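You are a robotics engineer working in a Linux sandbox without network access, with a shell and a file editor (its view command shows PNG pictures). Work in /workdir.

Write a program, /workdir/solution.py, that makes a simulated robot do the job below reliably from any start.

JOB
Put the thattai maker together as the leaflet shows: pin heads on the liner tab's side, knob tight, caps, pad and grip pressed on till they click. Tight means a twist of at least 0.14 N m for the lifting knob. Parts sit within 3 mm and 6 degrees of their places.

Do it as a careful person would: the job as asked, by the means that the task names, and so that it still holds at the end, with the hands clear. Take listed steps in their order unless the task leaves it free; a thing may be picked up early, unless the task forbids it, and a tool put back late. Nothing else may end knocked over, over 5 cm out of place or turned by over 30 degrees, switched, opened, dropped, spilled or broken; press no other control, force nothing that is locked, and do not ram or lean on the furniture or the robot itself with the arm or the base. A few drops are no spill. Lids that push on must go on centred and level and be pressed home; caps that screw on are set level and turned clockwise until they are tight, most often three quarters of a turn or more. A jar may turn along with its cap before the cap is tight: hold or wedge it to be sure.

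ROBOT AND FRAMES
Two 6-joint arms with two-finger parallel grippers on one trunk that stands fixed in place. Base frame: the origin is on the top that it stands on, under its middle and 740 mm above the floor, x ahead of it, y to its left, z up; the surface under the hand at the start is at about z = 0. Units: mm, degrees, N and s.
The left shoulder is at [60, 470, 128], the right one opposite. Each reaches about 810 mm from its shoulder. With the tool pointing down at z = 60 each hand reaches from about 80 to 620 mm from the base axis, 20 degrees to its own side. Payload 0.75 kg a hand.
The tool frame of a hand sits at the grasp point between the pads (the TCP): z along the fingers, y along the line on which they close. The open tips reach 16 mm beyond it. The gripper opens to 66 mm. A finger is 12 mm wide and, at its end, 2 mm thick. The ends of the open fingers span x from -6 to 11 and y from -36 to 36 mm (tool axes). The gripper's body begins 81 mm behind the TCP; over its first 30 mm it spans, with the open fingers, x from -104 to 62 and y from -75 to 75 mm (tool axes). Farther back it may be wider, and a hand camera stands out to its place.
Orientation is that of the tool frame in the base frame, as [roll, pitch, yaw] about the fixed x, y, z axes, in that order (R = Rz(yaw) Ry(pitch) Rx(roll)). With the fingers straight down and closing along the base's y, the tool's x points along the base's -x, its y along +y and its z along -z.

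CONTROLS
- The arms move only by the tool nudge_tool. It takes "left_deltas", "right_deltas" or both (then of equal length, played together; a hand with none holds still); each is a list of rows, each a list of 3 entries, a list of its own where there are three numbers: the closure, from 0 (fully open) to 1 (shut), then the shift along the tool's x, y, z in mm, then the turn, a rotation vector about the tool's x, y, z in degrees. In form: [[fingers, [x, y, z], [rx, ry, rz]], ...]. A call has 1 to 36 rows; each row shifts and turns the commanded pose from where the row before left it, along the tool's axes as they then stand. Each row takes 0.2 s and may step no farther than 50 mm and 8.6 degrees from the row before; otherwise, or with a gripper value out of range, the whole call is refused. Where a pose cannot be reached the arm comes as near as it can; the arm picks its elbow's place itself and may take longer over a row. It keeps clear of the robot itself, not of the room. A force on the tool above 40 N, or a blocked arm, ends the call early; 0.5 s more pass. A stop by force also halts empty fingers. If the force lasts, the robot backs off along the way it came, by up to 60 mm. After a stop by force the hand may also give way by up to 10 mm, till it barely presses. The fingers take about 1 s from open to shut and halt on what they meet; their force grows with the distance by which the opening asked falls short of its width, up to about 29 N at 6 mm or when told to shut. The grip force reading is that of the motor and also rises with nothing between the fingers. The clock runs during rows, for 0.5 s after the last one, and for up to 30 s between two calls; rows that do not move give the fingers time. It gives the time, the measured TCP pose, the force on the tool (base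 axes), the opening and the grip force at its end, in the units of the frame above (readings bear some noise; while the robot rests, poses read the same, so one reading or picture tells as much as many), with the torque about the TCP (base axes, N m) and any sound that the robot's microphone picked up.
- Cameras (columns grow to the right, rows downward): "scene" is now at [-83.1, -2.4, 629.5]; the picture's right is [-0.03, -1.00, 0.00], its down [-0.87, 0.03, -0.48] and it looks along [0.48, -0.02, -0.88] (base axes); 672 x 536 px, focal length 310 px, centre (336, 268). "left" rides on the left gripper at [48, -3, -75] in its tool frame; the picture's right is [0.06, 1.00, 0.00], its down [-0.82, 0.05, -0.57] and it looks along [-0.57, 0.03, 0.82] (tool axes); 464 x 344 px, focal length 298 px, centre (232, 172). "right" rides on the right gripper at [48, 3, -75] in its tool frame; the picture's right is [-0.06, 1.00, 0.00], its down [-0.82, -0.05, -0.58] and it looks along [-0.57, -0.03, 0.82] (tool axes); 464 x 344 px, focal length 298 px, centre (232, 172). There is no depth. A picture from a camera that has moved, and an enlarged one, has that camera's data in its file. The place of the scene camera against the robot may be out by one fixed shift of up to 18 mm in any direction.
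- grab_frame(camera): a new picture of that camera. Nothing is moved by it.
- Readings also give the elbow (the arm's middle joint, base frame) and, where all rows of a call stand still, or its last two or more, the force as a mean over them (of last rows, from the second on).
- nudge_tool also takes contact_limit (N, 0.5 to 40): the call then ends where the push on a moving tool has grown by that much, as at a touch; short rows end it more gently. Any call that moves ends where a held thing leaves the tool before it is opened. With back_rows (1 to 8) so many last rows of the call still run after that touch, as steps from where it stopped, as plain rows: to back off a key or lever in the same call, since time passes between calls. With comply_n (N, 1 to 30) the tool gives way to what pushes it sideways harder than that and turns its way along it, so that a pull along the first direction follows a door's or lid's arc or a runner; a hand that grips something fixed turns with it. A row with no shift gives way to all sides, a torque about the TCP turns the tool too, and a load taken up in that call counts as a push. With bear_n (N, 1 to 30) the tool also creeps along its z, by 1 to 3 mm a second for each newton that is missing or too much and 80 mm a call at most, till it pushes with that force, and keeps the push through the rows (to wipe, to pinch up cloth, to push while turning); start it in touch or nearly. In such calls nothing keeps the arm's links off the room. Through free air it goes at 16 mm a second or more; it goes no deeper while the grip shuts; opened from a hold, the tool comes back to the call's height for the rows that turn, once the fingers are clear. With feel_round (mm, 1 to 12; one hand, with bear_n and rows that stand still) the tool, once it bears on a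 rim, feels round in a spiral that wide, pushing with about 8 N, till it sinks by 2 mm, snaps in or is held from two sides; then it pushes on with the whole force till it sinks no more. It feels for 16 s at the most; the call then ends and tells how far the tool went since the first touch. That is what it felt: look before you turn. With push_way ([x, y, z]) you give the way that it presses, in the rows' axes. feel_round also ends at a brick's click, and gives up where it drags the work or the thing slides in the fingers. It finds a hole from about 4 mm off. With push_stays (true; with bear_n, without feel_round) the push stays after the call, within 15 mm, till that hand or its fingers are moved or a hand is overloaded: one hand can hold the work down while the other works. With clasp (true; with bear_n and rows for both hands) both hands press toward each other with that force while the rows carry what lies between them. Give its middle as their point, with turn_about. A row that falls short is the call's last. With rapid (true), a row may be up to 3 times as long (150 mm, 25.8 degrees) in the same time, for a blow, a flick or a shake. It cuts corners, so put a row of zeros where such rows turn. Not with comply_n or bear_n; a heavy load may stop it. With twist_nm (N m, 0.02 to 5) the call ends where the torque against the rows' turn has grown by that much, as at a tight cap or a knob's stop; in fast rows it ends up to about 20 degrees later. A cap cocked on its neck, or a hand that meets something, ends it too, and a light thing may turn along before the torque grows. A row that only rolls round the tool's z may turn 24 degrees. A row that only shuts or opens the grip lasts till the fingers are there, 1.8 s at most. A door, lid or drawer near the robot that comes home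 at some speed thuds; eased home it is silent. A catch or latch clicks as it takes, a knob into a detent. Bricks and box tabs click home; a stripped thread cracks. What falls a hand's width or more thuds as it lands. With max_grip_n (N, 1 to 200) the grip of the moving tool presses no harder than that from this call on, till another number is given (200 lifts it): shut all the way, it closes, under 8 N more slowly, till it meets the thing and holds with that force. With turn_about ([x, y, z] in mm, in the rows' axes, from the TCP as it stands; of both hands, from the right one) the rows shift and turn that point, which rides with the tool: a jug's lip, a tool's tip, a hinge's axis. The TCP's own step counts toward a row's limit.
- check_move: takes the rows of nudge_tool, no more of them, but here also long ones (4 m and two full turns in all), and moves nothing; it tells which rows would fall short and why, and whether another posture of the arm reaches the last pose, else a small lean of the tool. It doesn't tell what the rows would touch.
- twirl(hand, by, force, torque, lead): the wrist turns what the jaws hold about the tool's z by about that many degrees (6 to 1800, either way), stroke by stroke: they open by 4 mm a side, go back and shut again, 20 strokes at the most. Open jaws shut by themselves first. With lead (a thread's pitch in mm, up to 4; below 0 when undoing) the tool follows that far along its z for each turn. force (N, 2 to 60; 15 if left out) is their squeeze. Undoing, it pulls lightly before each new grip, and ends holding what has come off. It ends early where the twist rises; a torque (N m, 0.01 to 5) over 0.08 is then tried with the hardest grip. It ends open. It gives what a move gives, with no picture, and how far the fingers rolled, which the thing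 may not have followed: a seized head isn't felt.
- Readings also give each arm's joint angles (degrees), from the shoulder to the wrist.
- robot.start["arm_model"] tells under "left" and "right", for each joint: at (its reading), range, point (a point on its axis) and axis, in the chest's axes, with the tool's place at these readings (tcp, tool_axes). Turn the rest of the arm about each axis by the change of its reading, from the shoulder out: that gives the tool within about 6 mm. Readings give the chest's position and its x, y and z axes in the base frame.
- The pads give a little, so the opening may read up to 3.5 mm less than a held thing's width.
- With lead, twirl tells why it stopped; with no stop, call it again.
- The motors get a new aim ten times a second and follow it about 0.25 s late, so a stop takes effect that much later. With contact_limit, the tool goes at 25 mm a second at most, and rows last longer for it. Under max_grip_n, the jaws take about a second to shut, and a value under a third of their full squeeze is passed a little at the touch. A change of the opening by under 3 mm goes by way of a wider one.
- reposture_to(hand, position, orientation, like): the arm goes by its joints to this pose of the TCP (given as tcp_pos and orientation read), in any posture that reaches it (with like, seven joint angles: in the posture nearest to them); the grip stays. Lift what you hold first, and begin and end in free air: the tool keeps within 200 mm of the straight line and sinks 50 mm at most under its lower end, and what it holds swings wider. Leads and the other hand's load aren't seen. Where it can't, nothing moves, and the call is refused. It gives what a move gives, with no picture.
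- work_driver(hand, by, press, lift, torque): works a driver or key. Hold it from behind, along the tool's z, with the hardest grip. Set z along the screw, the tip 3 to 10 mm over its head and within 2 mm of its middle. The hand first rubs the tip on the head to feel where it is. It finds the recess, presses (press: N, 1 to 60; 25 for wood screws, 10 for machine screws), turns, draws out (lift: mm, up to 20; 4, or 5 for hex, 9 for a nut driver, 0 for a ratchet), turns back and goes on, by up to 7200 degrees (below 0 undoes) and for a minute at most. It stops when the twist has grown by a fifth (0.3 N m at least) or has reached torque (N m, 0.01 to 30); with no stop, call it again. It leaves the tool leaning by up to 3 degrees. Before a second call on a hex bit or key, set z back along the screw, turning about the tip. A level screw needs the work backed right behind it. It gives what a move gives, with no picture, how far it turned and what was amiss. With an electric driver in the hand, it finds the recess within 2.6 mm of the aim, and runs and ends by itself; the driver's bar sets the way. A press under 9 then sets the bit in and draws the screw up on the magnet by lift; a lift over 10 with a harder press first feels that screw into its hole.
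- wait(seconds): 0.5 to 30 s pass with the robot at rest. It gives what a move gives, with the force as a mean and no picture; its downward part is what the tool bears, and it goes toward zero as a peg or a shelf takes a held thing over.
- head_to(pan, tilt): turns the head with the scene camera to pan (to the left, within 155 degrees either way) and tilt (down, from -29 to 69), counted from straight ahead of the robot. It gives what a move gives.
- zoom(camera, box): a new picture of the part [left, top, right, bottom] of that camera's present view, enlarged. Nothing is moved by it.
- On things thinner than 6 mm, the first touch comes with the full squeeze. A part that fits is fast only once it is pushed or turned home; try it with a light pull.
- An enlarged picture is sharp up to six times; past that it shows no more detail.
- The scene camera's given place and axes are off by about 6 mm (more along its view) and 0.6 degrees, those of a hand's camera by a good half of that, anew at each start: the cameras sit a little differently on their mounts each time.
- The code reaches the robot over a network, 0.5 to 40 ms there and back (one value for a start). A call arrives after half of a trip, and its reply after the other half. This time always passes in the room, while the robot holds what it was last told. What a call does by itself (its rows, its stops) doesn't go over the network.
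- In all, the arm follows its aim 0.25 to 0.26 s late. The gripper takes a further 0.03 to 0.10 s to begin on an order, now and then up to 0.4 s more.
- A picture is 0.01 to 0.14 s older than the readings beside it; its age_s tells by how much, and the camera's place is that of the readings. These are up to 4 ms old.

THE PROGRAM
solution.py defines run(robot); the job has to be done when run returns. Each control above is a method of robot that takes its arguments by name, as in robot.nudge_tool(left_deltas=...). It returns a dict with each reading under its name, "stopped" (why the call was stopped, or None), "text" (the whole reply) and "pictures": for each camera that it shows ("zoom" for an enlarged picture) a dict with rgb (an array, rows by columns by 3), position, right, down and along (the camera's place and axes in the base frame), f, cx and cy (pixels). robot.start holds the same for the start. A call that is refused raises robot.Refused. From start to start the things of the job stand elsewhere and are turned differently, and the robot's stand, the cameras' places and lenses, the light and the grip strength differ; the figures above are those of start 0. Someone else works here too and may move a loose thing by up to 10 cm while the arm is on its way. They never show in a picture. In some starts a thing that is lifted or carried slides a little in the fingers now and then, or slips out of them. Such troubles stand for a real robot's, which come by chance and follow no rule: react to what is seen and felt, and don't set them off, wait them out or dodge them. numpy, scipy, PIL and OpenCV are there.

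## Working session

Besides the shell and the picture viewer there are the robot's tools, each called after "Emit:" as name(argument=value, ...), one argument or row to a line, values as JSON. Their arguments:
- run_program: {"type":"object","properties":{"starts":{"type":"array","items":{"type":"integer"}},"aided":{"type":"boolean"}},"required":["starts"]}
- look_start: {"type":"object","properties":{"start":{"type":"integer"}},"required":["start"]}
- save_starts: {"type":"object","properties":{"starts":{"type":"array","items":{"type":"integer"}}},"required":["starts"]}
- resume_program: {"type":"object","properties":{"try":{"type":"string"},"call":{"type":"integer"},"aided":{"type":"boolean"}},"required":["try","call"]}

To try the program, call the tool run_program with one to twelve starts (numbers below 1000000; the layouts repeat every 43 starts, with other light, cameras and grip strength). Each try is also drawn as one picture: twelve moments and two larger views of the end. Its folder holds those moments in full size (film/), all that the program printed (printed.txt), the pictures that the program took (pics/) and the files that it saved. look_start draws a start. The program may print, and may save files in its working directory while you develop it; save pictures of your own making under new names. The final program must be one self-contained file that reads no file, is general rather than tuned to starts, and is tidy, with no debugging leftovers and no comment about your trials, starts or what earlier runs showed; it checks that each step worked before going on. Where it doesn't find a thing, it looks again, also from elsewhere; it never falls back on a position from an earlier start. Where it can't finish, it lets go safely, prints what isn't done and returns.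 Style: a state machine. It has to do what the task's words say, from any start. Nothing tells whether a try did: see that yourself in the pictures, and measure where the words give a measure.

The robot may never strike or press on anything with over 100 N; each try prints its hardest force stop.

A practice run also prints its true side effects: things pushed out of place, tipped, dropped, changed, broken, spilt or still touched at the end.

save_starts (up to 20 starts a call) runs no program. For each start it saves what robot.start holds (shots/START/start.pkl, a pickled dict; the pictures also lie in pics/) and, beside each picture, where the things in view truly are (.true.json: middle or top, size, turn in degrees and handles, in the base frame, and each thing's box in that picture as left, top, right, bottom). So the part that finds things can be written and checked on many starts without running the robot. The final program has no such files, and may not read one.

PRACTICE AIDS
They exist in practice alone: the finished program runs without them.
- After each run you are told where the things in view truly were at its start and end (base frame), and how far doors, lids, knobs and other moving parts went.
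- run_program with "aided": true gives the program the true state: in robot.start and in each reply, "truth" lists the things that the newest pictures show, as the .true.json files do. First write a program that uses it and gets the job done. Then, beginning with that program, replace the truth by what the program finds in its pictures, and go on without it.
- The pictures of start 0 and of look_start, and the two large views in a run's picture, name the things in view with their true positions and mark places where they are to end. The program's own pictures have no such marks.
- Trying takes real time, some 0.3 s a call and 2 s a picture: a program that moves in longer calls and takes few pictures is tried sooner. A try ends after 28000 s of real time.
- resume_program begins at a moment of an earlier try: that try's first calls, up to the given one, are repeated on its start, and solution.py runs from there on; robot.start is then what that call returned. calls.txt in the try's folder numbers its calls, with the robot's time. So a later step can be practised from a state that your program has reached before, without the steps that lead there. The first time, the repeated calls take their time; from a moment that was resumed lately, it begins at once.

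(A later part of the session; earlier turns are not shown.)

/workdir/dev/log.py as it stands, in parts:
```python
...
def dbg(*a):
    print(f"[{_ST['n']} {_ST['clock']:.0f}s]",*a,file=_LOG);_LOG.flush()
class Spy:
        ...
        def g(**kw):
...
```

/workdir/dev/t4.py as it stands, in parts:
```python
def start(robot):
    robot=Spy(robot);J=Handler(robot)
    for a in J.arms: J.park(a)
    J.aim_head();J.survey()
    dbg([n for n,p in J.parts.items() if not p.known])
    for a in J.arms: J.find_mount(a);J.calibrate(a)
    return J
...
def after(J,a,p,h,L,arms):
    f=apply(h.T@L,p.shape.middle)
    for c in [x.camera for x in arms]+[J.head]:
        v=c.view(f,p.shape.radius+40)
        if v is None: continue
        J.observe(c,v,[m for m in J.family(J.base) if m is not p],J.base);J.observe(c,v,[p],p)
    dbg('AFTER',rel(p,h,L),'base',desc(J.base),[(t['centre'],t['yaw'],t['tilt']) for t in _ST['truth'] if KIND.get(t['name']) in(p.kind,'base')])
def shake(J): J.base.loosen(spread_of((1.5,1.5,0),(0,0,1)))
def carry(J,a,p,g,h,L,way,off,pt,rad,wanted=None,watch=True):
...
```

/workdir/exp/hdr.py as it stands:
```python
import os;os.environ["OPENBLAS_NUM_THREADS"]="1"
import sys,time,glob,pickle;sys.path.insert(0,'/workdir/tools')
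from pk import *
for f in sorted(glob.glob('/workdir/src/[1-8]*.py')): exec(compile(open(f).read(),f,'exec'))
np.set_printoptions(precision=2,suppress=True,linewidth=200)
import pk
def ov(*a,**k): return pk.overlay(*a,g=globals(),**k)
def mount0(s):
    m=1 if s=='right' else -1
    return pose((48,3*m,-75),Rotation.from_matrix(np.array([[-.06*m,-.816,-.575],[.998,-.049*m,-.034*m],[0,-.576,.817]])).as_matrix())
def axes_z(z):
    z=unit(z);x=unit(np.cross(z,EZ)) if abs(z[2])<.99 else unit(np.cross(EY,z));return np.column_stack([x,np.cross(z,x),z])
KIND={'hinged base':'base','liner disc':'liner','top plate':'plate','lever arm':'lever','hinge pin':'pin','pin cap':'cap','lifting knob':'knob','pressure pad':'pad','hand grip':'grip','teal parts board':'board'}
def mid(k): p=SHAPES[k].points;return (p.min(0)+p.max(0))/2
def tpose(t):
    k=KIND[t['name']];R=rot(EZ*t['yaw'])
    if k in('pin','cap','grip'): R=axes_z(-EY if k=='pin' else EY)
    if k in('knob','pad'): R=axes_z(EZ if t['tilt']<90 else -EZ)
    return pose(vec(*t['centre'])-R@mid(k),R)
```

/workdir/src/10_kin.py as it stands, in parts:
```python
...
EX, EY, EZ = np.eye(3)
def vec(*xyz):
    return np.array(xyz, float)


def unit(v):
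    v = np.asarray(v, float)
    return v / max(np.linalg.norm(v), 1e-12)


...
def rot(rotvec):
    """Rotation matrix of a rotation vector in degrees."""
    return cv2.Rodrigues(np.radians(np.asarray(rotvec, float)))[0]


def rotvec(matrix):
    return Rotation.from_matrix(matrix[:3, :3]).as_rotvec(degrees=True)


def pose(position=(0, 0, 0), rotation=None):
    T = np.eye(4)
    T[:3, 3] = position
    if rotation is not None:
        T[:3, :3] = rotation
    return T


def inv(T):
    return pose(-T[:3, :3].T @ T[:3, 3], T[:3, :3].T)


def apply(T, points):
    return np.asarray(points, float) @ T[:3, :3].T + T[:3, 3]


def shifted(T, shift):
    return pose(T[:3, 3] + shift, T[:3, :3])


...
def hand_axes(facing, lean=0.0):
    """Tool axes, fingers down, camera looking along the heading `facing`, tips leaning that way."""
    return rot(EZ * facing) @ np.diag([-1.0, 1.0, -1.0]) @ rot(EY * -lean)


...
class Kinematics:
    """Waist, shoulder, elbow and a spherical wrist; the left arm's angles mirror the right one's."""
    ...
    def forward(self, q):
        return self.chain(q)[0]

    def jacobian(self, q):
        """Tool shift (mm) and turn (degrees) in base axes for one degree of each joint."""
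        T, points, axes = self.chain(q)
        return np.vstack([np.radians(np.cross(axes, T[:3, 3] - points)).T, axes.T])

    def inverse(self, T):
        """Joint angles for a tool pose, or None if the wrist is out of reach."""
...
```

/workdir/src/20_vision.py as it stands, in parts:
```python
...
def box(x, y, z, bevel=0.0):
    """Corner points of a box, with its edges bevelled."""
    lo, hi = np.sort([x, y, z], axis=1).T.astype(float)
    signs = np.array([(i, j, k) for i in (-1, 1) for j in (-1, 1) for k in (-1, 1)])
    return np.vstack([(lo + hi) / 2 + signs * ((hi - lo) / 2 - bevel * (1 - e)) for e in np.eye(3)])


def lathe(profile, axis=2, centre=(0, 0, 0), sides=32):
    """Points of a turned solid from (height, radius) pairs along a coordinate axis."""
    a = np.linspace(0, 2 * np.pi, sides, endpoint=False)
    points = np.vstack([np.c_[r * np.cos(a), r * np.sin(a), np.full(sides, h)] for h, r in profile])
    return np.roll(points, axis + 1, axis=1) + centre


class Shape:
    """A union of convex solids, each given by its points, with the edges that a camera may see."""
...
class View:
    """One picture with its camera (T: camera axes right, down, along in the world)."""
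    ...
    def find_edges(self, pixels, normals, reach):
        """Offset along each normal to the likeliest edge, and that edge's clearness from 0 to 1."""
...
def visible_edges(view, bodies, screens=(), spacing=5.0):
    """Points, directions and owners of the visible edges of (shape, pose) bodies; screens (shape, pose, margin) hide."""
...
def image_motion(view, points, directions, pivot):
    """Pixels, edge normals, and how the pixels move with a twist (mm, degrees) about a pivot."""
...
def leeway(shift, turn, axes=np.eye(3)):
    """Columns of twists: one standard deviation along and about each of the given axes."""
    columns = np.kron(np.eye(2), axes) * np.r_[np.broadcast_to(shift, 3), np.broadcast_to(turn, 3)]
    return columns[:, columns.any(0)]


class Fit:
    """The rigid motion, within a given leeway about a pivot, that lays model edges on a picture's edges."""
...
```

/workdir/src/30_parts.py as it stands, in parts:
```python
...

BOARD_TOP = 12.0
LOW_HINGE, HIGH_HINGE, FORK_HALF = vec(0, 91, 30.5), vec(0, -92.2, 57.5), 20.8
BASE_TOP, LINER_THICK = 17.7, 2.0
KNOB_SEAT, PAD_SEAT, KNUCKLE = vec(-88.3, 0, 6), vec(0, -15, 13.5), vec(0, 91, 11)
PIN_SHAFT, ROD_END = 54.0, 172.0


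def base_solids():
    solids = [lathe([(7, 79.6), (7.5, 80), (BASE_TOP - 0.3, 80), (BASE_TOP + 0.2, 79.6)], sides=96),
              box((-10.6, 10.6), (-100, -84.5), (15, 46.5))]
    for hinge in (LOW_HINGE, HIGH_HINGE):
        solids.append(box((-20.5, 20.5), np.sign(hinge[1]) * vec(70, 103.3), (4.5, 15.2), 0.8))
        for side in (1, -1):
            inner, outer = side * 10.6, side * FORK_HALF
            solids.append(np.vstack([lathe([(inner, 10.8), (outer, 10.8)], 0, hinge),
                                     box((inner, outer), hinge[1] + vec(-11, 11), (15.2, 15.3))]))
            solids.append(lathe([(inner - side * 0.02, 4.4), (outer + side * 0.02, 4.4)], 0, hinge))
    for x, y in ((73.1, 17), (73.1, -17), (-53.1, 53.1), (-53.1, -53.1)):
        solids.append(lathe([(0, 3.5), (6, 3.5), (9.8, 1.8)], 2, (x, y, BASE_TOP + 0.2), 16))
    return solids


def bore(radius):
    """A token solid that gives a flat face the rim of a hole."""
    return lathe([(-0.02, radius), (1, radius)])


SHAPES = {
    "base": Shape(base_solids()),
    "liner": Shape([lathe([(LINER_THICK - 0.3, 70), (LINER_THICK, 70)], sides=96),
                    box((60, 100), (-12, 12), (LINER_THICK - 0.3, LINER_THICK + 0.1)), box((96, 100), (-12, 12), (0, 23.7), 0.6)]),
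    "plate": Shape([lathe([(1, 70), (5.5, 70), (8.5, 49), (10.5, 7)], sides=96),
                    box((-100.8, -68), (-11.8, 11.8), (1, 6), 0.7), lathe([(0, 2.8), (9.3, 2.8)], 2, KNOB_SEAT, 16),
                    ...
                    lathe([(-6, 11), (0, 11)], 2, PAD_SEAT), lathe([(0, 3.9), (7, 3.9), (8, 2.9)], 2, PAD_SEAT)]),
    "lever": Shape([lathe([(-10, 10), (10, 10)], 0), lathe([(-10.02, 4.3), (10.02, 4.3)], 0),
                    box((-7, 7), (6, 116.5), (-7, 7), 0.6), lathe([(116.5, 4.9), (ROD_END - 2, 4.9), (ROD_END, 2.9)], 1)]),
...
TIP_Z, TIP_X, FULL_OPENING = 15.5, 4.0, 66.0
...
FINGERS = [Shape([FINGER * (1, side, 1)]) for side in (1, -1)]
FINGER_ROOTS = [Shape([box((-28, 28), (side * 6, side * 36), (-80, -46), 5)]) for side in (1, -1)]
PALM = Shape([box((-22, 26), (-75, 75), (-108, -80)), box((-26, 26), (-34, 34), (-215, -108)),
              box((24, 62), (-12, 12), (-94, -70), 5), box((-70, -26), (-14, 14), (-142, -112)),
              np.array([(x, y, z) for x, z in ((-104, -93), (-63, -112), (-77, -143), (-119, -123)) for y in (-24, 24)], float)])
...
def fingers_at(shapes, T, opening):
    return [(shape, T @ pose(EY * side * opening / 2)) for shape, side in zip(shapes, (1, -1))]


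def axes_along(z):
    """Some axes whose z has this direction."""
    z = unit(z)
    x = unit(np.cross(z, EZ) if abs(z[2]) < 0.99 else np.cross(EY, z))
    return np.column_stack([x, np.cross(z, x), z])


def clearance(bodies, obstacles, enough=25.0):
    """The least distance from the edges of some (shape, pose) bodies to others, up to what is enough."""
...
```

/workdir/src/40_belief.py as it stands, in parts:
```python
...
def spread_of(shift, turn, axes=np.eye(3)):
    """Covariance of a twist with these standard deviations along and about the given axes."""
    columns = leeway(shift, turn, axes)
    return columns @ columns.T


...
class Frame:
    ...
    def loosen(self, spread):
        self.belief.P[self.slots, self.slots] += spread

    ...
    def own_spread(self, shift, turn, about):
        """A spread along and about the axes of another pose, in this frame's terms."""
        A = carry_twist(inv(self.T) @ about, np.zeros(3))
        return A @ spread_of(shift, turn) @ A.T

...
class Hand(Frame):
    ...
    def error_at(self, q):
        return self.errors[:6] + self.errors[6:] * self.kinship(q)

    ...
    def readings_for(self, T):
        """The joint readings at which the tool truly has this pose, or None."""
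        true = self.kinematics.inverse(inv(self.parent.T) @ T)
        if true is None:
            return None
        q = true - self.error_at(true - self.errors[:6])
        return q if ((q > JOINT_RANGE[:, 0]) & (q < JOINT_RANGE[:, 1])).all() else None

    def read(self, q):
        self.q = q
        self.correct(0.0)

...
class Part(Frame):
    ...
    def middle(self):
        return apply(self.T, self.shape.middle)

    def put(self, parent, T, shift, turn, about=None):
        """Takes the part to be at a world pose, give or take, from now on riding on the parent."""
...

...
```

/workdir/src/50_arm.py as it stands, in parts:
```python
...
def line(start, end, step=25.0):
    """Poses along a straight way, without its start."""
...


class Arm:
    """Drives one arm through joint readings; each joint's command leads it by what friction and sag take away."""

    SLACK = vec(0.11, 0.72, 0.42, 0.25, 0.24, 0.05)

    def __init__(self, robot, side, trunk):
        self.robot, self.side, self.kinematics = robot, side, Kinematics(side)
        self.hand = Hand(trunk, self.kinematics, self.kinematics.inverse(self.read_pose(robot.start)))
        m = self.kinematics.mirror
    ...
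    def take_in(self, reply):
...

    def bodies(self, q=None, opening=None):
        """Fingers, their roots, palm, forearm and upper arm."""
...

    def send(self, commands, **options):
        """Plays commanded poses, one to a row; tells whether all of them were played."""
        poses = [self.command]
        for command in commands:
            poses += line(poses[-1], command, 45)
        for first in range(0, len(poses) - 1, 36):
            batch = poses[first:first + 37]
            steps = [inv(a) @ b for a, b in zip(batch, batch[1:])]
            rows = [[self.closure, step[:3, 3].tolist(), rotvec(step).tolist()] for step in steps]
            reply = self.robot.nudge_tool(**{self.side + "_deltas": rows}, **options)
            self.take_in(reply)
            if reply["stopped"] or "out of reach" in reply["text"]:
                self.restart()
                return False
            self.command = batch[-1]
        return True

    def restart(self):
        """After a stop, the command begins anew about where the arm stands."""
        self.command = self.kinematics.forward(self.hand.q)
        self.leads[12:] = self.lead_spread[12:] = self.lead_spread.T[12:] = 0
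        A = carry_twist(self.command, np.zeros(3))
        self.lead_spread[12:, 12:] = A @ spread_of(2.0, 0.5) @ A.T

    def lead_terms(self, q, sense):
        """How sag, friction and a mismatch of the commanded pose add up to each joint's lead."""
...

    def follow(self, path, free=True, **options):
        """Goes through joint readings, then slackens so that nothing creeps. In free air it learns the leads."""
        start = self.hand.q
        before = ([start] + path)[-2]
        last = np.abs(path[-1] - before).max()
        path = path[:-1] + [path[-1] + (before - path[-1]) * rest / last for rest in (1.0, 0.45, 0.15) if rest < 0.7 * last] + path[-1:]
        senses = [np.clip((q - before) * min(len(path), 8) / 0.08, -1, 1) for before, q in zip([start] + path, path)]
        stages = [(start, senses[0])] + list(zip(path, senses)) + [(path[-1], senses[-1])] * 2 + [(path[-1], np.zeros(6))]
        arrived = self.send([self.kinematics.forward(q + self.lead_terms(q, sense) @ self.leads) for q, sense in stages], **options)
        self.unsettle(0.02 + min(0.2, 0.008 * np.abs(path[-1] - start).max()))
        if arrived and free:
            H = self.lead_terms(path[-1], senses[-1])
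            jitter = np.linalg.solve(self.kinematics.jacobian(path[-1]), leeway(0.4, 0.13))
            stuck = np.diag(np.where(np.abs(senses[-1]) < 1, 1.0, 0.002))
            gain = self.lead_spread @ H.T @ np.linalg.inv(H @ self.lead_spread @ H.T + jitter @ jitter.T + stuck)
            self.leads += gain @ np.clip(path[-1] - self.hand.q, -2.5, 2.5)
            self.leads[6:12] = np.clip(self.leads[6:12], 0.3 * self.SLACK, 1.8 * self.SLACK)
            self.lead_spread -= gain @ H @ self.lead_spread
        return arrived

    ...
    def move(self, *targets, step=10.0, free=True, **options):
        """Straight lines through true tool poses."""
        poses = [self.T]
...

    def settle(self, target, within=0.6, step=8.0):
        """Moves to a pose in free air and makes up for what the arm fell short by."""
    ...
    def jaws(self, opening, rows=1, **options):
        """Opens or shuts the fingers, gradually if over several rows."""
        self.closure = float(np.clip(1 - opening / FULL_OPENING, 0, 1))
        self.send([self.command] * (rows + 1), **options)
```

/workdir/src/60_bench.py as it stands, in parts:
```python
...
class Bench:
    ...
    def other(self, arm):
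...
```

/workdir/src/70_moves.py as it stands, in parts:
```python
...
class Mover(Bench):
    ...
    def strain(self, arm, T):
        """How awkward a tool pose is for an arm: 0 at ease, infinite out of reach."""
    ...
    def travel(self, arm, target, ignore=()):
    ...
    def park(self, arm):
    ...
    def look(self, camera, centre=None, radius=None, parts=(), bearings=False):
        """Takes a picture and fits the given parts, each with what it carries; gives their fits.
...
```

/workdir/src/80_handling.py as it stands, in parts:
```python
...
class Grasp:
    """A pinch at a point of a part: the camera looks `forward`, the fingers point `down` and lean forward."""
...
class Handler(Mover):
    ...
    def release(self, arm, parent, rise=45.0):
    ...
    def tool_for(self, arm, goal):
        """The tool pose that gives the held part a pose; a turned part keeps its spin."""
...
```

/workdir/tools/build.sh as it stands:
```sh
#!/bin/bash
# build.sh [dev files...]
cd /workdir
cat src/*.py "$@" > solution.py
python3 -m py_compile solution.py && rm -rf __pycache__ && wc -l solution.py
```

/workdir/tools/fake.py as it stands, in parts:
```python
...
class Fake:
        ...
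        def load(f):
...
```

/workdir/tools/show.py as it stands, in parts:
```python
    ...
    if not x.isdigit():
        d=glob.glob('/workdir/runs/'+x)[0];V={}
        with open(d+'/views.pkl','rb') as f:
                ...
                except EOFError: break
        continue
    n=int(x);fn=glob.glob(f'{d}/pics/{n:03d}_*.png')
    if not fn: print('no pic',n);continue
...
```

View /workdir/pics/m.png

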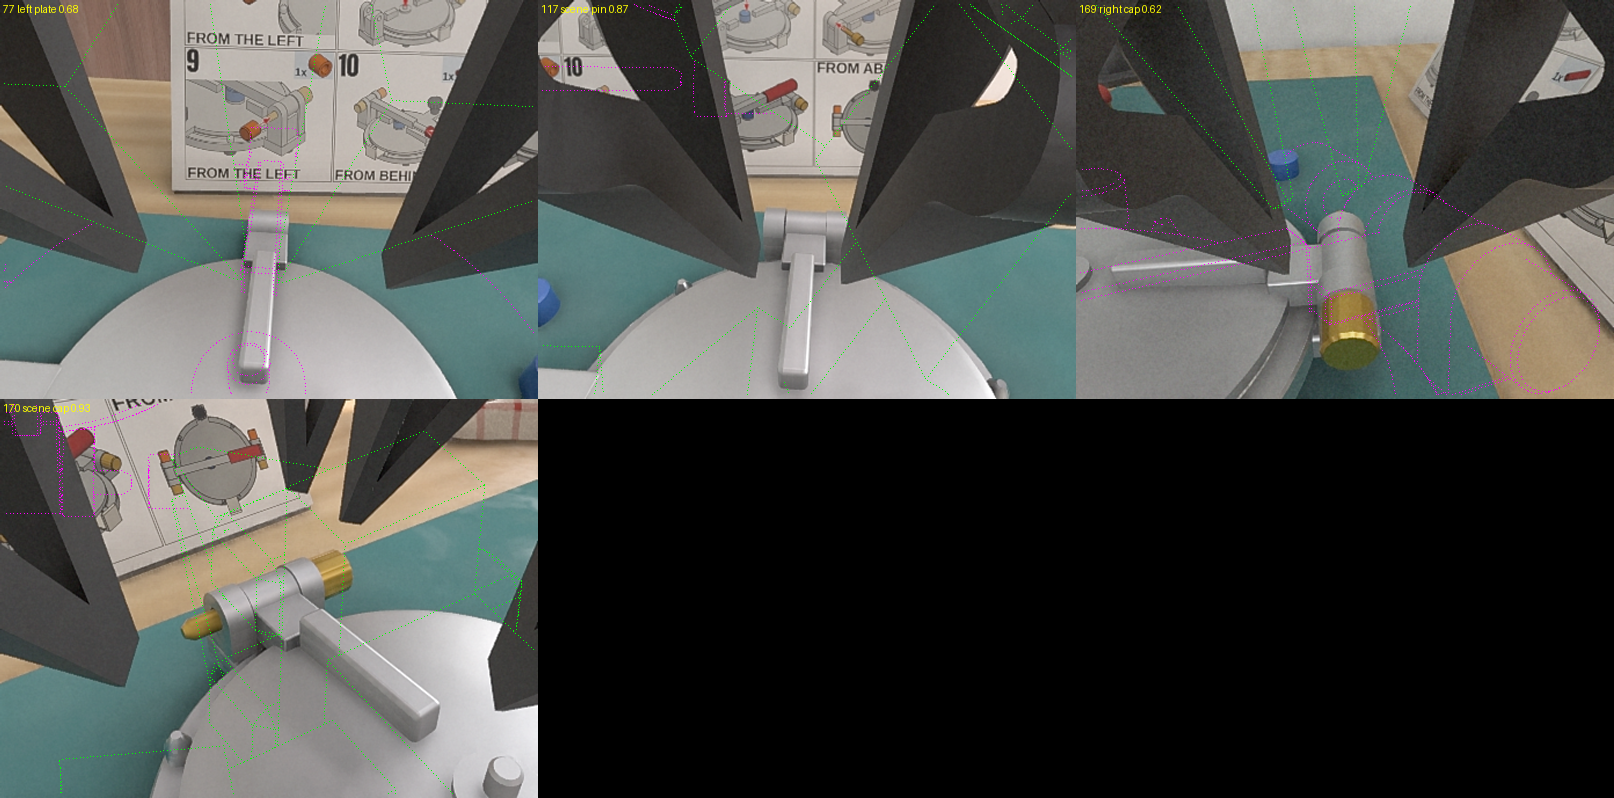

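```bash
cd /workdir && cat >> exp/hdr.py <<'E'
def picmap(d):
    calls=[int(l.split()[0]) for l in open(d+'/calls.txt') if l.split()[3] in('zoom','grab_frame')]
    fs=sorted([f for f in glob.glob(d+'/pics/*.png') if not f.split('/')[-1].startswith('000_')],key=lambda f:int(f.split('/')[-1].split('_')[0]))
    if len(calls)!=len(fs): print('picmap',len(calls),len(fs))
    return dict(zip(calls,fs))
def loadviews(d):
    V={}
    with open(d+'/views.pkl','rb') as f:
        while True:
            try: e=pickle.load(f);V[e['vn']]=e
            except EOFError: break
    return V
def mkview(e,fn): return View(dict(rgb=np.array(Image.open(fn).convert('RGB')),f=e['f'],cx=e['c'][0]+.5,cy=e['c'][1]+.5,right=EX,down=EY,along=EZ),e['T'])
E
python3 - <<'E'
s=open('/workdir/tools/show.py').read()
a=s.index("        d=glob.glob");b=s.index("        continue")
s=s[:a]+"        d=glob.glob('/workdir/runs/'+x)[0];V=loadviews(d);PM=picmap(d)\n"+s[b:]
s=s.replace("fn=glob.glob(f'{d}/pics/{n:03d}_*.png')","fn=[PM[n]] if n in PM else None")
open('/workdir/tools/show.py','w').write(s)
E
python3 tools/show.py 016* 77 78 79 115 116 117 168 169 170 -H -s .8
```

```text
(no output)
```

View /workdir/pics/m.png

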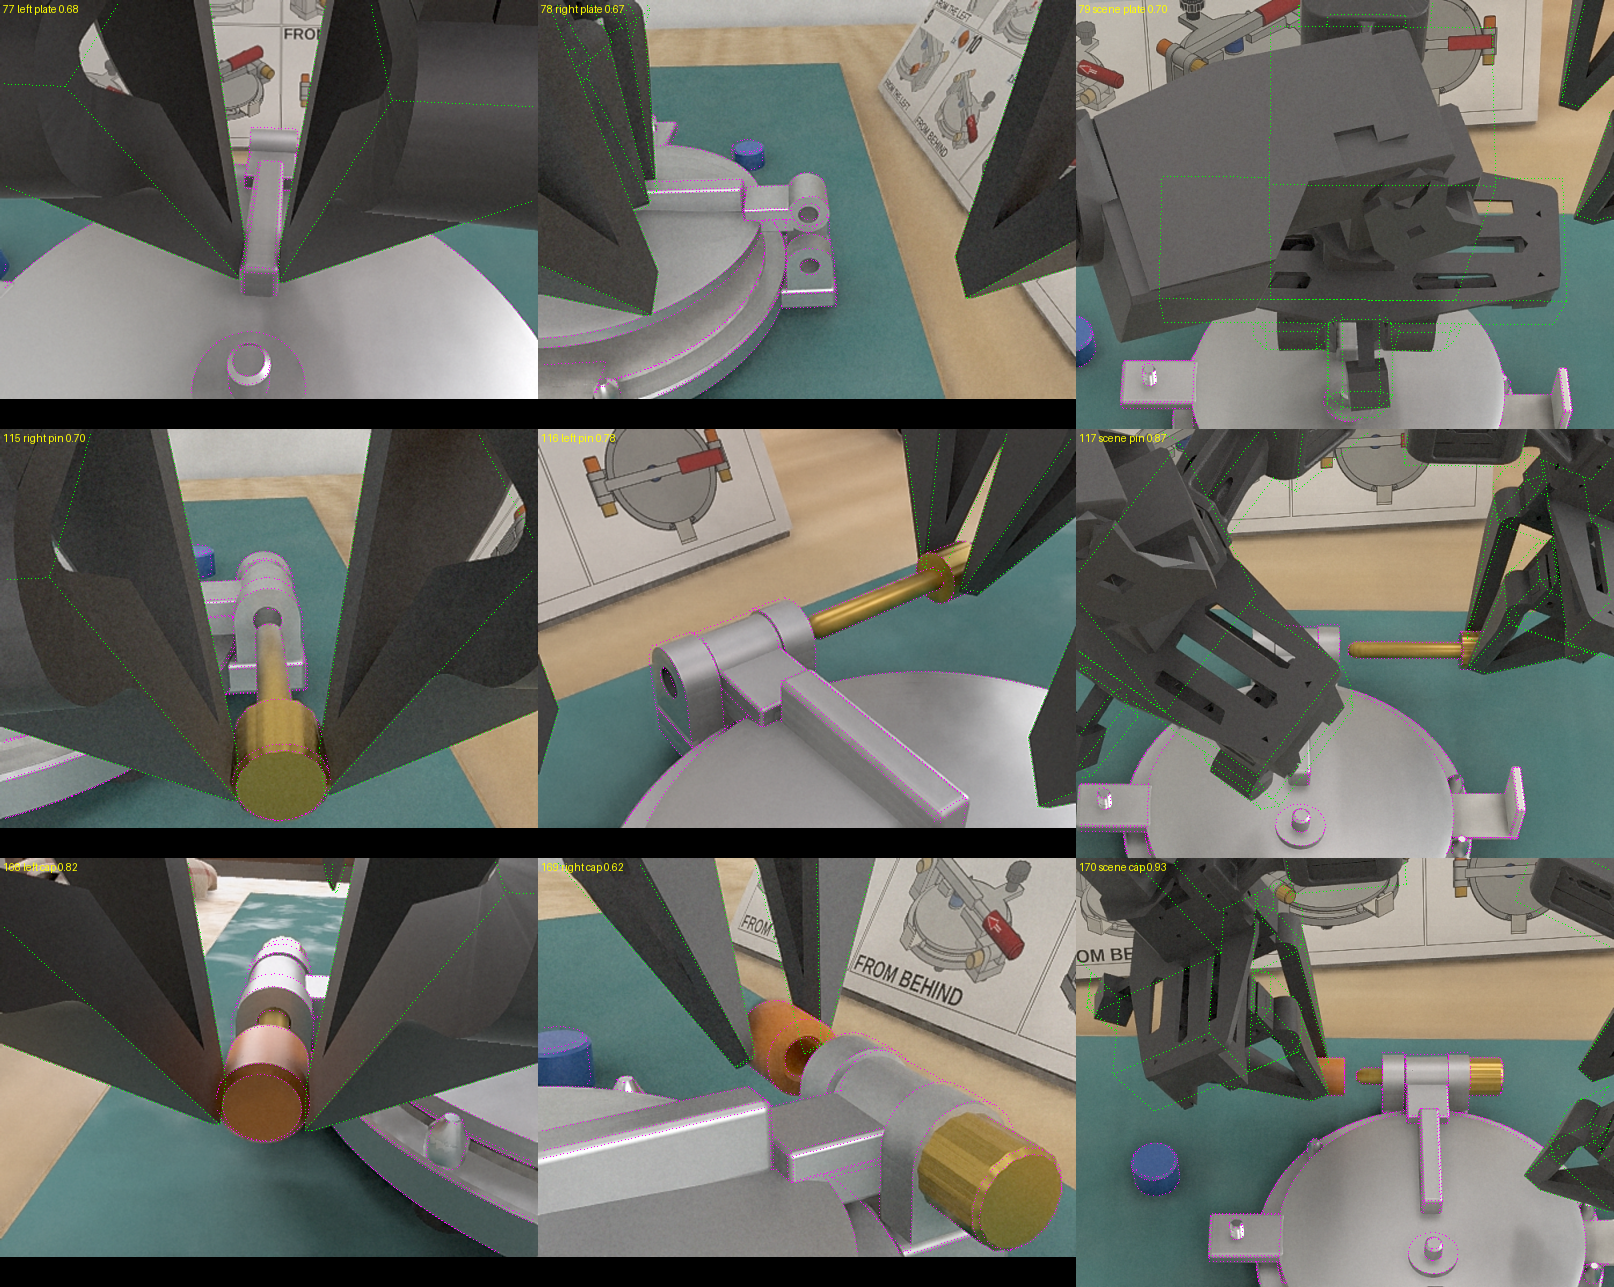

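```bash
cd /workdir
cat > exp/bundle.py <<'E'
exec(open('/workdir/exp/hdr.py').read())
def base(p):
    S=[lathe([(p['bot'],p['R']-p['bev']),(p['bot']+p['bev'],p['R']),(20-p['bev'],p['R']),(20,p['R']-p['bev'])],sides=96),
       box((-p['in'],p['in']),(p['wy0'],p['wy1']),(15,p['web']))]
    for h,r,w in((vec(0,p['ly'],p['lz']),p['lr'],p['lw']),(vec(0,p['hy'],p['hz']),p['hr'],p['hw'])):
        S.append(box((-p['fx'],p['fx']),np.sign(h[1])*vec(70,p['fyl'] if h[1]>0 else p['fyh']),(p['f0'],p['f1']),.8))
        for s in(1,-1):
            i,o=s*p['in'],s*p['out']
            S.append(np.vstack([lathe([(i,1),(o,1)],0)*(1,w,r)+h,box((i,o),h[1]+vec(-w,w),(p['f1'],p['f1']+.1))]))
            S.append(lathe([(i-s*.02,p['hole']),(o+s*.02,p['hole'])],0,h))
    for x,y in((p['px'],p['py']),(p['px'],-p['py']),(-p['qx'],p['qy']),(-p['qx'],-p['qy'])):
        S.append(lathe([(0,p['pr']),(p['ph'],p['pr']),(p['pt'],p['ptr'])],2,(x,y,20),16))
    return S
PB=dict(bot=9,R=80,bev=.5,wy0=-100,wy1=-84.5,web=48,ly=91,lz=31.5,lr=9.5,lw=11,hy=-92,hz=58.5,hr=10.5,hw=11,fx=20.5,fyl=103.3,fyh=103.3,f0=6.5,f1=17,out=20.8,hole=4.4,px=73.1,py=17,qx=53.1,qy=53.1,pr=3.5,ph=6,pt=9.8,ptr=1.8);PB['in']=10.6
def plate(p):
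    K=vec(0,p['ky'],p['kz']);KS=vec(p['sx'],0,p['e1']);PS=vec(0,p['py'],p['pz'])
    return [lathe([(0,p['R']),(p['h1'],p['R']),(p['h2'],49),(p['h3'],7)],sides=96),
     box((p['ex'],-68),(-p['ey'],p['ey']),(p['e0'],p['e1']),.7),lathe([(0,p['sr']),(p['sh'],p['sr'])],2,KS,16),
     lathe([(-p['kw'],p['kr']),(p['kw'],p['kr'])],0,K),lathe([(-p['kw']-.02,p['kh']),(p['kw']+.02,p['kh'])],0,K),
     box((-p['ax'],p['ax']),(p['ay'],85),(p['a0'],p['a1']),.7),
     box((-p['rx'],p['rx']),(p['r0'],p['r1']),(3,p['rz']),.9),box((-p['rx'],p['rx']),(p['r2'],p['r3']),(3,p['rz']),.9),
     lathe([(-6,p['pr']),(0,p['pr'])],2,PS),lathe([(0,p['ur']),(p['uh']-1,p['ur']),(p['uh'],p['ut'])],2,PS)]
PP=dict(R=70,h1=5,h2=8,h3=10,ex=-100.8,ey=11.8,e0=.5,e1=5.5,sx=-88.3,sr=2.8,sh=9.3,ky=91,kz=10,kw=10.1,kr=8.5,kh=4.3,ax=10,ay=62,a0=6,a1=12,rx=4.5,r0=8,r1=62,r2=-59.2,r3=-36,rz=19.6,pr=11,py=-15,pz=13,ur=3.9,uh=8,ut=2.9)
def lever(p): return [lathe([(-p['w'],p['r']),(p['w'],p['r'])],0),lathe([(-p['w']-.02,p['h']),(p['w']+.02,p['h'])],0),box((-p['x'],p['x']),(6,p['L']),(p['z0'],p['z1']),.6),lathe([(p['L'],p['rr']),(p['E']-p['c'],p['rr']),(p['E'],p['t'])],1)]
PL=dict(w=10,r=10,h=4.3,x=7,L=116.5,z0=-7,z1=7,rr=4.9,E=172,c=2,t=2.9)
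def knob(p): return [lathe([(0,p['n']),(p['h1'],p['n'])]),lathe([(p['h1'],p['n']),(p['h2'],p['r']),(p['h3'],p['r']),(p['h4'],6)])]
PK=dict(n=8,h1=12.2,h2=16.2,h3=26.3,h4=28,r=13.8)
kind=sys.argv[1];fn,p,fix={'base':(base,PB,'R'),'plate':(plate,PP,'R'),'lever':(lever,PL,'E'),'knob':(knob,PK,'r')}[kind]
obs=[]
for d in sys.argv[2:]:
    V=loadviews(d);PM=picmap(d);last=[]
    for n,e in V.items():
        T=[T for k,T in e['bodies'] if k==kind]
        if not T: continue
        key=np.r_[(inv(T[0])@e['T'])[:3,3],e['f']/30]
        if any(np.linalg.norm(key-l)<12 for l in last): continue
        v=mkview(e,PM[n]);v.rgb=None
        hb=[b for U,w in e['hands'] for b in fingers_at(FINGERS,U,w)+(fingers_at(FINGER_ROOTS,U,w)+[(PALM,U)] if np.linalg.norm(U[:3,3]-e['T'][:3,3])>100 else [])]
        scr=[(*b,2) for b in hb]+[(SHAPES[k],U,.5) for k,U in e['bodies'] if k!=kind]
        if len(visible_edges(v,[(SHAPES[kind],T[0])],scr,4)[0])>(150 if kind!='knob' else 50) and len(obs)<70: obs.append([v,T[0],scr]);last.append(key)
print(len(obs),'views');N=[k for k in p if k!=fix];p0=dict(p)
for it in range(7):
    S0=fn(p);sh=Shape(S0);dS=[[(a-b)/.01 for a,b in zip(fn({**p,k:p[k]+.01}),S0)] for k in N]
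    A=np.eye(len(N))/3**2;b=np.array([p0[k]-p[k] for k in N])/3**2;sc=[]
    for o in obs:
        v,T,scr=o;F=Fit(v,[(sh,T)],T[:3,3],leeway(4,1),scr,search=it==0);o[1]=T=F.motion@T;sc.append(F.score)
        X,D,own=visible_edges(v,[(sh,T)],scr,3);px,nm,fl=image_motion(v,X,D,T[:3,3]);re=[4,3,3,2,2,1.5,1.5][it]
        off,cl=v.find_edges(px,nm,re);J=np.einsum('ni,nik->nk',nm,fl);Xl=apply(inv(T),X);Dl=D@T[:3,:3];Jl=J[:,:3]@T[:3,:3];G=np.zeros((len(X),len(N)))
        for s in np.unique(own[:,1]):
            i=own[:,1]==s;r=S0[s][None]-Xl[i][:,None];al=(r*Dl[i][:,None]).sum(2);pe=np.linalg.norm(r-al[...,None]*Dl[i][:,None],axis=2)
            a=(pe+1e3*(al<0)).argmin(1);c=(pe+1e3*(al>0)).argmin(1);k=np.arange(len(a));w=np.clip(-al[k,c]/(al[k,a]-al[k,c]+1e-9),0,1)[:,None]
            for m in range(len(N)): G[i,m]=((dS[m][s][a]*w+dS[m][s][c]*(1-w))*Jl[i]).sum(1)
        w=cl/(1+(off/re)**2)**2/6;C=np.linalg.inv(J.T@(J*w[:,None])+np.eye(6)*.01);B=G.T@(J*w[:,None])
        A+=G.T@(G*w[:,None])-B@C@B.T;b+=G.T@(w*off)-B@C@(J.T@(w*off))
    x=np.linalg.solve(A,b)
    for k,d in zip(N,x): p[k]+=d*1.3
    print(it,np.mean(sc).round(3),end='; ')
print();print(' '.join(f'{k}={p[k]:.1f}±{s:.1f}' for k,s in zip(N,np.sqrt(np.diag(np.linalg.inv(A))))))
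E
(python3 exp/bundle.py base runs/016_start27 runs/013_start27 > /tmp/b1 2>&1 &  python3 exp/bundle.py plate runs/016_start27 runs/012_start1 > /tmp/b2 2>&1; wait); cat /tmp/b1 /tmp/b2
```

```text
31 views
0 0.739; 1 0.802; 2 0.806; 3 0.808; 4 0.809; 5 0.808; 6 0.805; 
bot=9.9±0.1 bev=-0.0±0.0 wy0=-99.6±0.4 wy1=-84.5±0.3 web=48.1±0.6 ly=90.3±0.1 lz=33.2±0.2 lr=9.8±0.2 lw=10.0±0.1 hy=-92.3±0.1 hz=59.7±0.3 hr=10.8±0.4 hw=11.2±0.1 fx=20.5±0.1 fyl=102.5±0.2 fyh=103.5±0.1 f0=7.0±0.2 f1=17.6±0.2 out=20.8±0.1 hole=4.2±0.1 px=72.9±0.2 py=17.1±0.1 qx=53.0±0.1 qy=52.9±0.2 pr=3.6±0.1 ph=6.8±0.4 pt=10.0±0.2 ptr=1.4±0.1 in=10.6±0.1
22 views
0 0.725; 1 0.731; 2 0.743; 3 0.742; 4 0.744; 5 0.747; 6 0.75; 
h1=4.7±0.1 h2=8.0±3.0 h3=10.0±3.0 ex=-101.1±0.1 ey=11.9±0.1 e0=-0.3±0.3 e1=5.1±0.2 sx=-88.1±0.2 sr=2.8±0.1 sh=9.1±0.4 ky=90.2±0.2 kz=7.7±0.3 kw=10.1±0.1 kr=9.3±0.2 kh=4.3±0.3 ax=10.4±0.1 ay=62.1±0.2 a0=5.1±0.3 a1=11.1±0.2 rx=4.7±0.0 r0=8.5±0.2 r1=61.7±0.1 r2=-60.3±0.2 r3=-36.2±0.2 rz=19.1±0.2 pr=11.0±0.1 py=-15.1±0.2 pz=12.9±0.3 ur=4.0±0.1 uh=7.9±0.2 ut=2.9±0.1
```

```bash
cd /workdir && python3 - <<'E'
s=open('src/30_parts.py').read()
a=s.index('BOARD_TOP =');b=s.index('def bore')
s=s[:a]+'''BOARD_TOP = 12.0
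LOW_HINGE, HIGH_HINGE, FORK_HALF = vec(0, 90.2, 31.1), vec(0, -92.2, 57.9), 20.8
BASE_TOP, LINER_THICK = 20.0, 2.0
KNOB_SEAT, PAD_SEAT, KNUCKLE = vec(-88.1, 0, 6.2), vec(0, -15, 14), vec(0, 90.2, 9)
PIN_SHAFT, ROD_END = 54.0, 172.0


def base_solids():
    solids = [lathe([(8, 80), (18, 80)], sides=96), box((-10.6, 10.6), (-99.8, -84.5), (15, 46.3))]
    for hinge, radius, foot in ((LOW_HINGE, 10, 102.5), (HIGH_HINGE, 11.1, -103.5)):
        solids.append(box((-20.5, 20.5), (0.7 * foot, foot), (5, 15.7), 0.8))
        for side in (1, -1):
            inner, outer = side * 10.6, side * FORK_HALF
            solids.append(np.vstack([lathe([(inner, radius), (outer, radius)], 0, hinge),
                                     box((inner, outer), hinge[1] + vec(-radius, radius), (15.7, 15.8))]))
            solids.append(lathe([(inner - side * 0.02, 4.25), (outer + side * 0.02, 4.25)], 0, hinge))
    for x, y in ((73, 17), (73, -17), (-53, 53), (-53, -53)):
        solids.append(lathe([(18, 3.6), (24.8, 3.6), (28, 1.4)], 2, (x, y, 0), 16))
    return solids


'''+s[b:]
a=s.index('    "plate": Shape');b=s.index('    "lever": Shape')
s=s[:a]+'''    "plate": Shape([lathe([(1.1, 70), (5.8, 70), (8.5, 49), (10.5, 7)], sides=96),
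                    box((-101.1, -68), (-11.9, 11.9), (0.9, 6.2), 0.7), lathe([(0, 2.8), (9.1, 2.8)], 2, KNOB_SEAT, 16),
                    lathe([(-10.1, 9.2), (10.1, 9.2)], 0, KNUCKLE), lathe([(-10.12, 4.3), (10.12, 4.3)], 0, KNUCKLE),
                    box((-10.3, 10.3), (62, 85), (6.2, 12.2), 0.7),
                    box((-4.7, 4.7), (8.4, 61.8), (3, 20.2), 0.9), box((-4.7, 4.7), (-60.2, -36.2), (3, 20.2), 0.9),
                    lathe([(-6, 11), (0, 11)], 2, PAD_SEAT), lathe([(0, 4), (7, 4), (8, 2.9)], 2, PAD_SEAT)]),
'''+s[b:]
open('src/30_parts.py','w').write(s)
E
grep -E '^\[(65|94|118|183|187|140|193) ' runs/016_start27/log.txt | cut -c1-150; cat > /tmp/a.py <<'E'
exec(open('/workdir/exp/hdr.py').read())
for side,T,F in(('left',pose((360,200,80),hand_axes(0,20)),-EZ),('left',pose((403,-8,55),hand_axes(-90,30)),EY),('right',pose((403,-125,55),hand_axes(90,25)),-EY)):
    K=Kinematics(side);q=K.inverse(T);print(q,'tau/N',np.degrees(K.jacobian(q)[:3]).T@F/1000)
E
python3 /tmp/a.py
```

```text
[65 146s]    mv l 8  [369.2 204.3  77.8] err [-1.4   1.4  -7.63] dq [-0.03  0.96  0.11  0.21  0.14  0.01] F [ 2.3 -3.4 -5.7] w 9.7 
[94 184s]    mv l 8  [338.1 -36.8 107.6] err [ 1.98 -0.79  0.14] dq [-0.04  0.18 -0.25 -0.37 -0.19  0.01] F [  4.5 -12.9   2.1] w 22.7 
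[118 236s]    mv r 7 C [ 411.2 -118.5   54.4] err [ 1.17 -3.79 -0.8 ] dq [-0.36 -0.01  0.03 -0.51  0.39 -0.62] F [-5.4 -6.1  0.7] w 16.7 
[140 257s]    mv r 8  [411.4 -64.9  90.4] err [ 1.01  0.38 -9.67] dq [ 0.02  1.23 -0.27 -0.17 -0.14  0.36] F [ 0.7  0.8 -2.9] w 31.6 
[183 320s]    mv l 3 C [411.7   0.7  54.8] err [ 1.1   1.59 -0.05] dq [-0.14 -0.04 -0.01 -0.31  0.18  0.18] F [0.2 2.  1. ] w 17.0 
[187 324s]    mv l 6 C [413.   -3.2  54.8] err [ 1.65  4.12 -0.08] dq [-0.28 -0.37  0.51 -0.49  0.02  0.27] F [-8.3 10.3 -1.3] w 17.0 
[193 330s]    mv l 8  [412.6  -6.2  92. ] err [ 1.51 -0.32 -9.12] dq [-0.02  1.16 -0.51 -0.31  0.1   0.25] F [ 6.8 -7.8 -1.1] w 32.1 
[ 49.37   7.12 113.   -20.32  48.38  61.42] tau/N [ 0.    0.4   0.3   0.04  0.03 -0.  ]
[ 47.79  37.18  72.9   26.08  49.82 -55.68] tau/N [-0.34  0.05  0.2  -0.11  0.1  -0.  ]
[ 37.22  22.34  96.95  26.83  48.21 -68.66] tau/N [-0.34  0.04  0.2  -0.13  0.07  0.  ]
```

```bash
cd /workdir && python3 - <<'E'
s=open('src/50_arm.py').read()
a=s.index("    def send(self");b=s.index("    def restart")
s=s[:a]+s[b:]
a=s.index("class Arm:")
s=s[:a]+'''def play(plans, **options):
    """Plays the commanded poses of one arm or of both together, one to a row; tells whether all were played."""
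    poses = {arm: [arm.command] for arm in plans}
    for arm, commands in plans.items():
        for command in commands:
            poses[arm] += line(poses[arm][-1], command, 45)
    count = max(map(len, poses.values()))
    for first in range(0, count - 1, 36):
        batches = {arm: (way + way[-1:] * count)[first:min(first + 37, count)] for arm, way in poses.items()}
        for arm, batch in batches.items():
            steps = [inv(a) @ b for a, b in zip(batch, batch[1:])]
            options[arm.side + "_deltas"] = [[arm.closure, step[:3, 3].tolist(), rotvec(step).tolist()] for step in steps]
        reply = arm.robot.nudge_tool(**options)
        stopped = reply["stopped"] or "out of reach" in reply["text"]
        for arm, batch in batches.items():
            arm.take_in(reply)
            arm.command = batch[-1]
            if stopped:
                arm.restart()
        if stopped:
            return False
    return True


'''+s[a:]
s=s.replace("self.send([self.kinematics.forward(q + self.lead_terms(q, sense) @ self.leads) for q, sense in stages], **options)","play({self: [self.command_for(q, sense) for q, sense in stages]}, **options)")
s=s.replace("self.send([self.command] * (rows + 1), **options)","play({self: [self.command] * (rows + 1)}, **options)")
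s=s.replace('''    def follow(self''','''    def command_for(self, q, sense):
        return self.kinematics.forward(q + self.lead_terms(q, sense) @ self.leads)

    def leaning(self, push, rows=8):
        """Commands that go ever farther beyond where the tool stands, so that it presses."""
        step = np.linalg.solve(self.kinematics.jacobian(self.hand.q + self.hand.error_at(self.hand.q)), np.r_[push, 0, 0, 0])
        return [self.command_for(self.hand.q + share * step, np.clip(step / 0.3, -1, 1)) for share in np.r_[np.linspace(0, 1, rows), 1]]

    def follow(self''')
open('src/50_arm.py','w').write(s)
s=open('dev/t4.py').read()
s=s[:s.index('def run')]
open('dev/common.py','w').write(s)
E
cat > dev/t5.py <<'E'
def dn(p): return unit(p.T[2,:3]*(-1,-1,0))
def loose(J,a,p,g): shake(J);p.loosen(p.own_spread((.7,.2,.7),(1,3,1),a.T@g.pinch))
def brace(J,a,pt,way,opts):
    best=None
    for f,l in opts:
        R=hand_axes(f,l);T=pose(pt-R@vec(-1,0,TIP_Z),R);s=J.strain(a,T)
        if s<np.inf:
            r=clearance(a.bodies(a.hand.readings_for(T),0),J.other(a).bodies(),40);s+=max(0,30-r)/10
            dbg('brace',f,l,round(s,2),round(r),a.hand.readings_for(T))
            if best is None or s<best[0]: best=s,T
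    T=best[1];H=inv(J.base.T)@T;J.travel(a,shifted(T,-way*25+EZ*10));J.look(a.camera,parts=[J.base],bearings=True);a.jaws(0);T=J.base.T@H
    a.settle(shifted(T,-way*8),1.5,4);a.move(T,step=2,free=False)
def squeeze(J,pushes,amounts,chk):
    for d in amounts:
        for a in pushes: a.heard=''
        play({a:a.leaning(w*d) for a,w in pushes.items()})
        dbg('PRESS',d,[(a.side[0],a.T[:3,3].round(1),a.force,a.width,(a.hand.q-a.kinematics.inverse(a.command))) for a in pushes])
        play({a:[a.command_for(a.hand.q,np.zeros(6))] for a in pushes});chk()
        if 'click' in a.heard: break
def hinge(J,H,pin,cap,lean):
    B=J.base;R,Lf=J.right,J.left
    p=pin;g=Grasp((0,0,10),-EZ,dn(p),lean,6,18)
    Lp,arms=carry(J,R,p,g,B,pose(H+EX*FORK_HALF,axes_along(EX)),-EX,59,-EZ*54,60,hand_axes(90,lean))
    J.park(Lf);arms=[R]
    for z in(40,0):
        R.move(J.tool_for(R,B.T@shifted(Lp,EX*z)),step=2,free=False);loose(J,R,p,g);after(J,R,p,B,Lp,arms)
    J.release(R,B);J.park(R)
    p=cap;g=Grasp((0,0,10),-EZ,dn(p),30,6,18)
    L,arms=carry(J,Lf,p,g,B,pose(H-EX*FORK_HALF,axes_along(-EX)),EX,18,EZ*0,45,hand_axes(-90,30))
    Lf.move(J.tool_for(Lf,B.T@shifted(L,-EX*5)),step=1.5,free=False);loose(J,Lf,p,g);after(J,Lf,p,B,L,arms)
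    w=B.T[:3,0];brace(J,R,apply(pin.T,EZ*16),-w,[(90,45),(110,45),(110,40),(130,40)])
    def chk(): loose(J,Lf,p,g);after(J,Lf,p,B,L,[Lf]);pin.loosen(spread_of((0,0,2),0));after(J,Lf,pin,B,Lp,[R])
    squeeze(J,{Lf:w,R:-w},(5,8,11,14,18,22),chk)
    R.move(shifted(R.T,w*30));J.park(R);J.release(Lf,B);J.park(Lf);after(J,Lf,p,B,L,[])
def run(robot):
    J=start(robot);P=J.parts;B=J.base;R,Lf=J.right,J.left
    p=P['liner'];g=Grasp((98,0,12),EY,-EZ,0,7.5,4)
    L,arms=carry(J,R,p,g,B,pose(EZ*BASE_TOP),-EZ,18,vec(0,0,0),115,watch=False)
    R.move(J.tool_for(R,B.T@L),step=2,free=False);J.release(R,B);after(J,R,p,B,L,arms);J.park(R)
    p=P['plate'];g=Grasp((0,15,16),EY,-EZ,20,4,9)
    L,arms=carry(J,Lf,p,g,B,pose(LOW_HINGE-KNUCKLE),-EZ,23,KNUCKLE,90)
    for z in(14,0):
        Lf.move(J.tool_for(Lf,B.T@shifted(L,EZ*z)),step=1.5,free=False);loose(J,Lf,p,g);after(J,Lf,p,B,L,arms)
    J.release(Lf,B);after(J,Lf,p,B,L,arms);J.park(Lf)
    pins=sorted((P['low pin'],P['high pin']),key=lambda p:-p.middle[1]);caps=sorted((P['low cap'],P['high cap']),key=lambda p:-p.middle[0])
    hinge(J,LOW_HINGE,pins[0],caps[0],25)
    H=P['plate'];p=P['knob'];g=Grasp((0,0,21),unit(p.T[:3,:3].T@vec(.3,-1,0)*(1,1,0)),-EZ,0,9,28,across=0)
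    L,arms=carry(J,Lf,p,g,H,pose(KNOB_SEAT),-EZ,15,EZ*0,50,hand_axes(-50,0))
    for z in(7,4,1):
        Lf.move(J.tool_for(Lf,H.T@shifted(L,EZ*z)),step=1.5,free=False);loose(J,Lf,p,g);after(J,Lf,p,H,L,arms)
    J.park(R)
    for k in range(4):
        r=J.robot.twirl(hand='left',by=360,force=25,torque=.18,lead=1.5);Lf.take_in(r);Lf.restart();dbg('TW',Lf.T[:3,3],Lf.hand.q,Lf.width,r['left_moment']);after(J,Lf,p,H,L,[])
        if 'twist' in r['text'] and k>1: break
    Lf.load=None;p.put(H,H.T@L,1,1);Lf.jaws(45);Lf.move(shifted(Lf.T,EZ*45));after(J,Lf,p,H,L,[Lf])
    p=P['pad'];g=Grasp((0,0,8),unit(p.T[:3,:3].T@vec(1,-.3,0)*(1,1,0)),-EZ,0,4.5,22)
    L,arms=carry(J,Lf,p,g,H,pose(PAD_SEAT),-EZ,14,EZ*0,50,hand_axes(0,0))
    for z in(6,2):
        Lf.move(J.tool_for(Lf,H.T@shifted(L,EZ*z)),step=1.5,free=False);loose(J,Lf,p,g);after(J,Lf,p,H,L,arms)
    def chk(): loose(J,Lf,p,g);after(J,Lf,p,H,L,arms)
    squeeze(J,{Lf:-EZ},(5,9,13,18,24,30),chk)
    J.park(R);J.release(Lf,H);after(J,Lf,p,H,L,[Lf]);J.park(Lf)
    p=P['lever'];g=Grasp((0,60,0),-EY,-EZ,0,4.5,14)
    L,arms=carry(J,R,p,g,B,pose(HIGH_HINGE),-EZ,26,EZ*0,80)
    for z in(15,-.5):
        R.move(J.tool_for(R,B.T@shifted(L,EZ*z)),step=1.5,free=False);loose(J,R,p,g);after(J,R,p,B,L,arms)
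    J.park(Lf);J.release(R,B);after(J,R,p,B,L,[R])
    hinge(J,HIGH_HINGE,pins[1],caps[1],10)
    H=p;p=P['grip'];g=Grasp((0,0,45),-EZ,dn(p),0,7,22)
    L,arms=carry(J,Lf,p,g,H,pose(EY*116.5,axes_along(EY)),-EY,61,EZ*0,70,rot(EX*-38)@hand_axes(180,0))
    J.park(R)
    for z in(45,25,12):
        Lf.move(J.tool_for(Lf,H.T@shifted(L,EY*z)),step=2,free=False);loose(J,Lf,p,g);after(J,Lf,p,H,L,[Lf])
    w=B.T[:3,1];brace(J,R,apply(B.T,(0,-100,38)),w,[(20,35),(40,38)])
    def chk(): loose(J,Lf,p,g);after(J,Lf,p,H,L,[Lf])
    squeeze(J,{Lf:-w,R:w*.7},(5,5,8,11,14,18,22),chk)
    R.move(shifted(R.T,-w*30));J.park(R);J.release(Lf,H,0);Lf.move(Lf.T@pose(-EZ*45));J.park(Lf);after(J,Lf,p,H,L,[])
E
tools/build.sh dev/log.py dev/common.py dev/t5.py
cat > tools/lg.sh <<'E'
#!/bin/bash
# lg.sh run pattern [width]
grep -E "$2" /workdir/runs/$1/log.txt | sed 's/dq \[[^]]*\]//; s/  */ /g; s/\[ /[/g; s/array//g; s/\.0\([],)]\)/\1/g' | cut -c1-${3:-220}
E
chmod +x tools/lg.sh
```

```text
1437 solution.py
```

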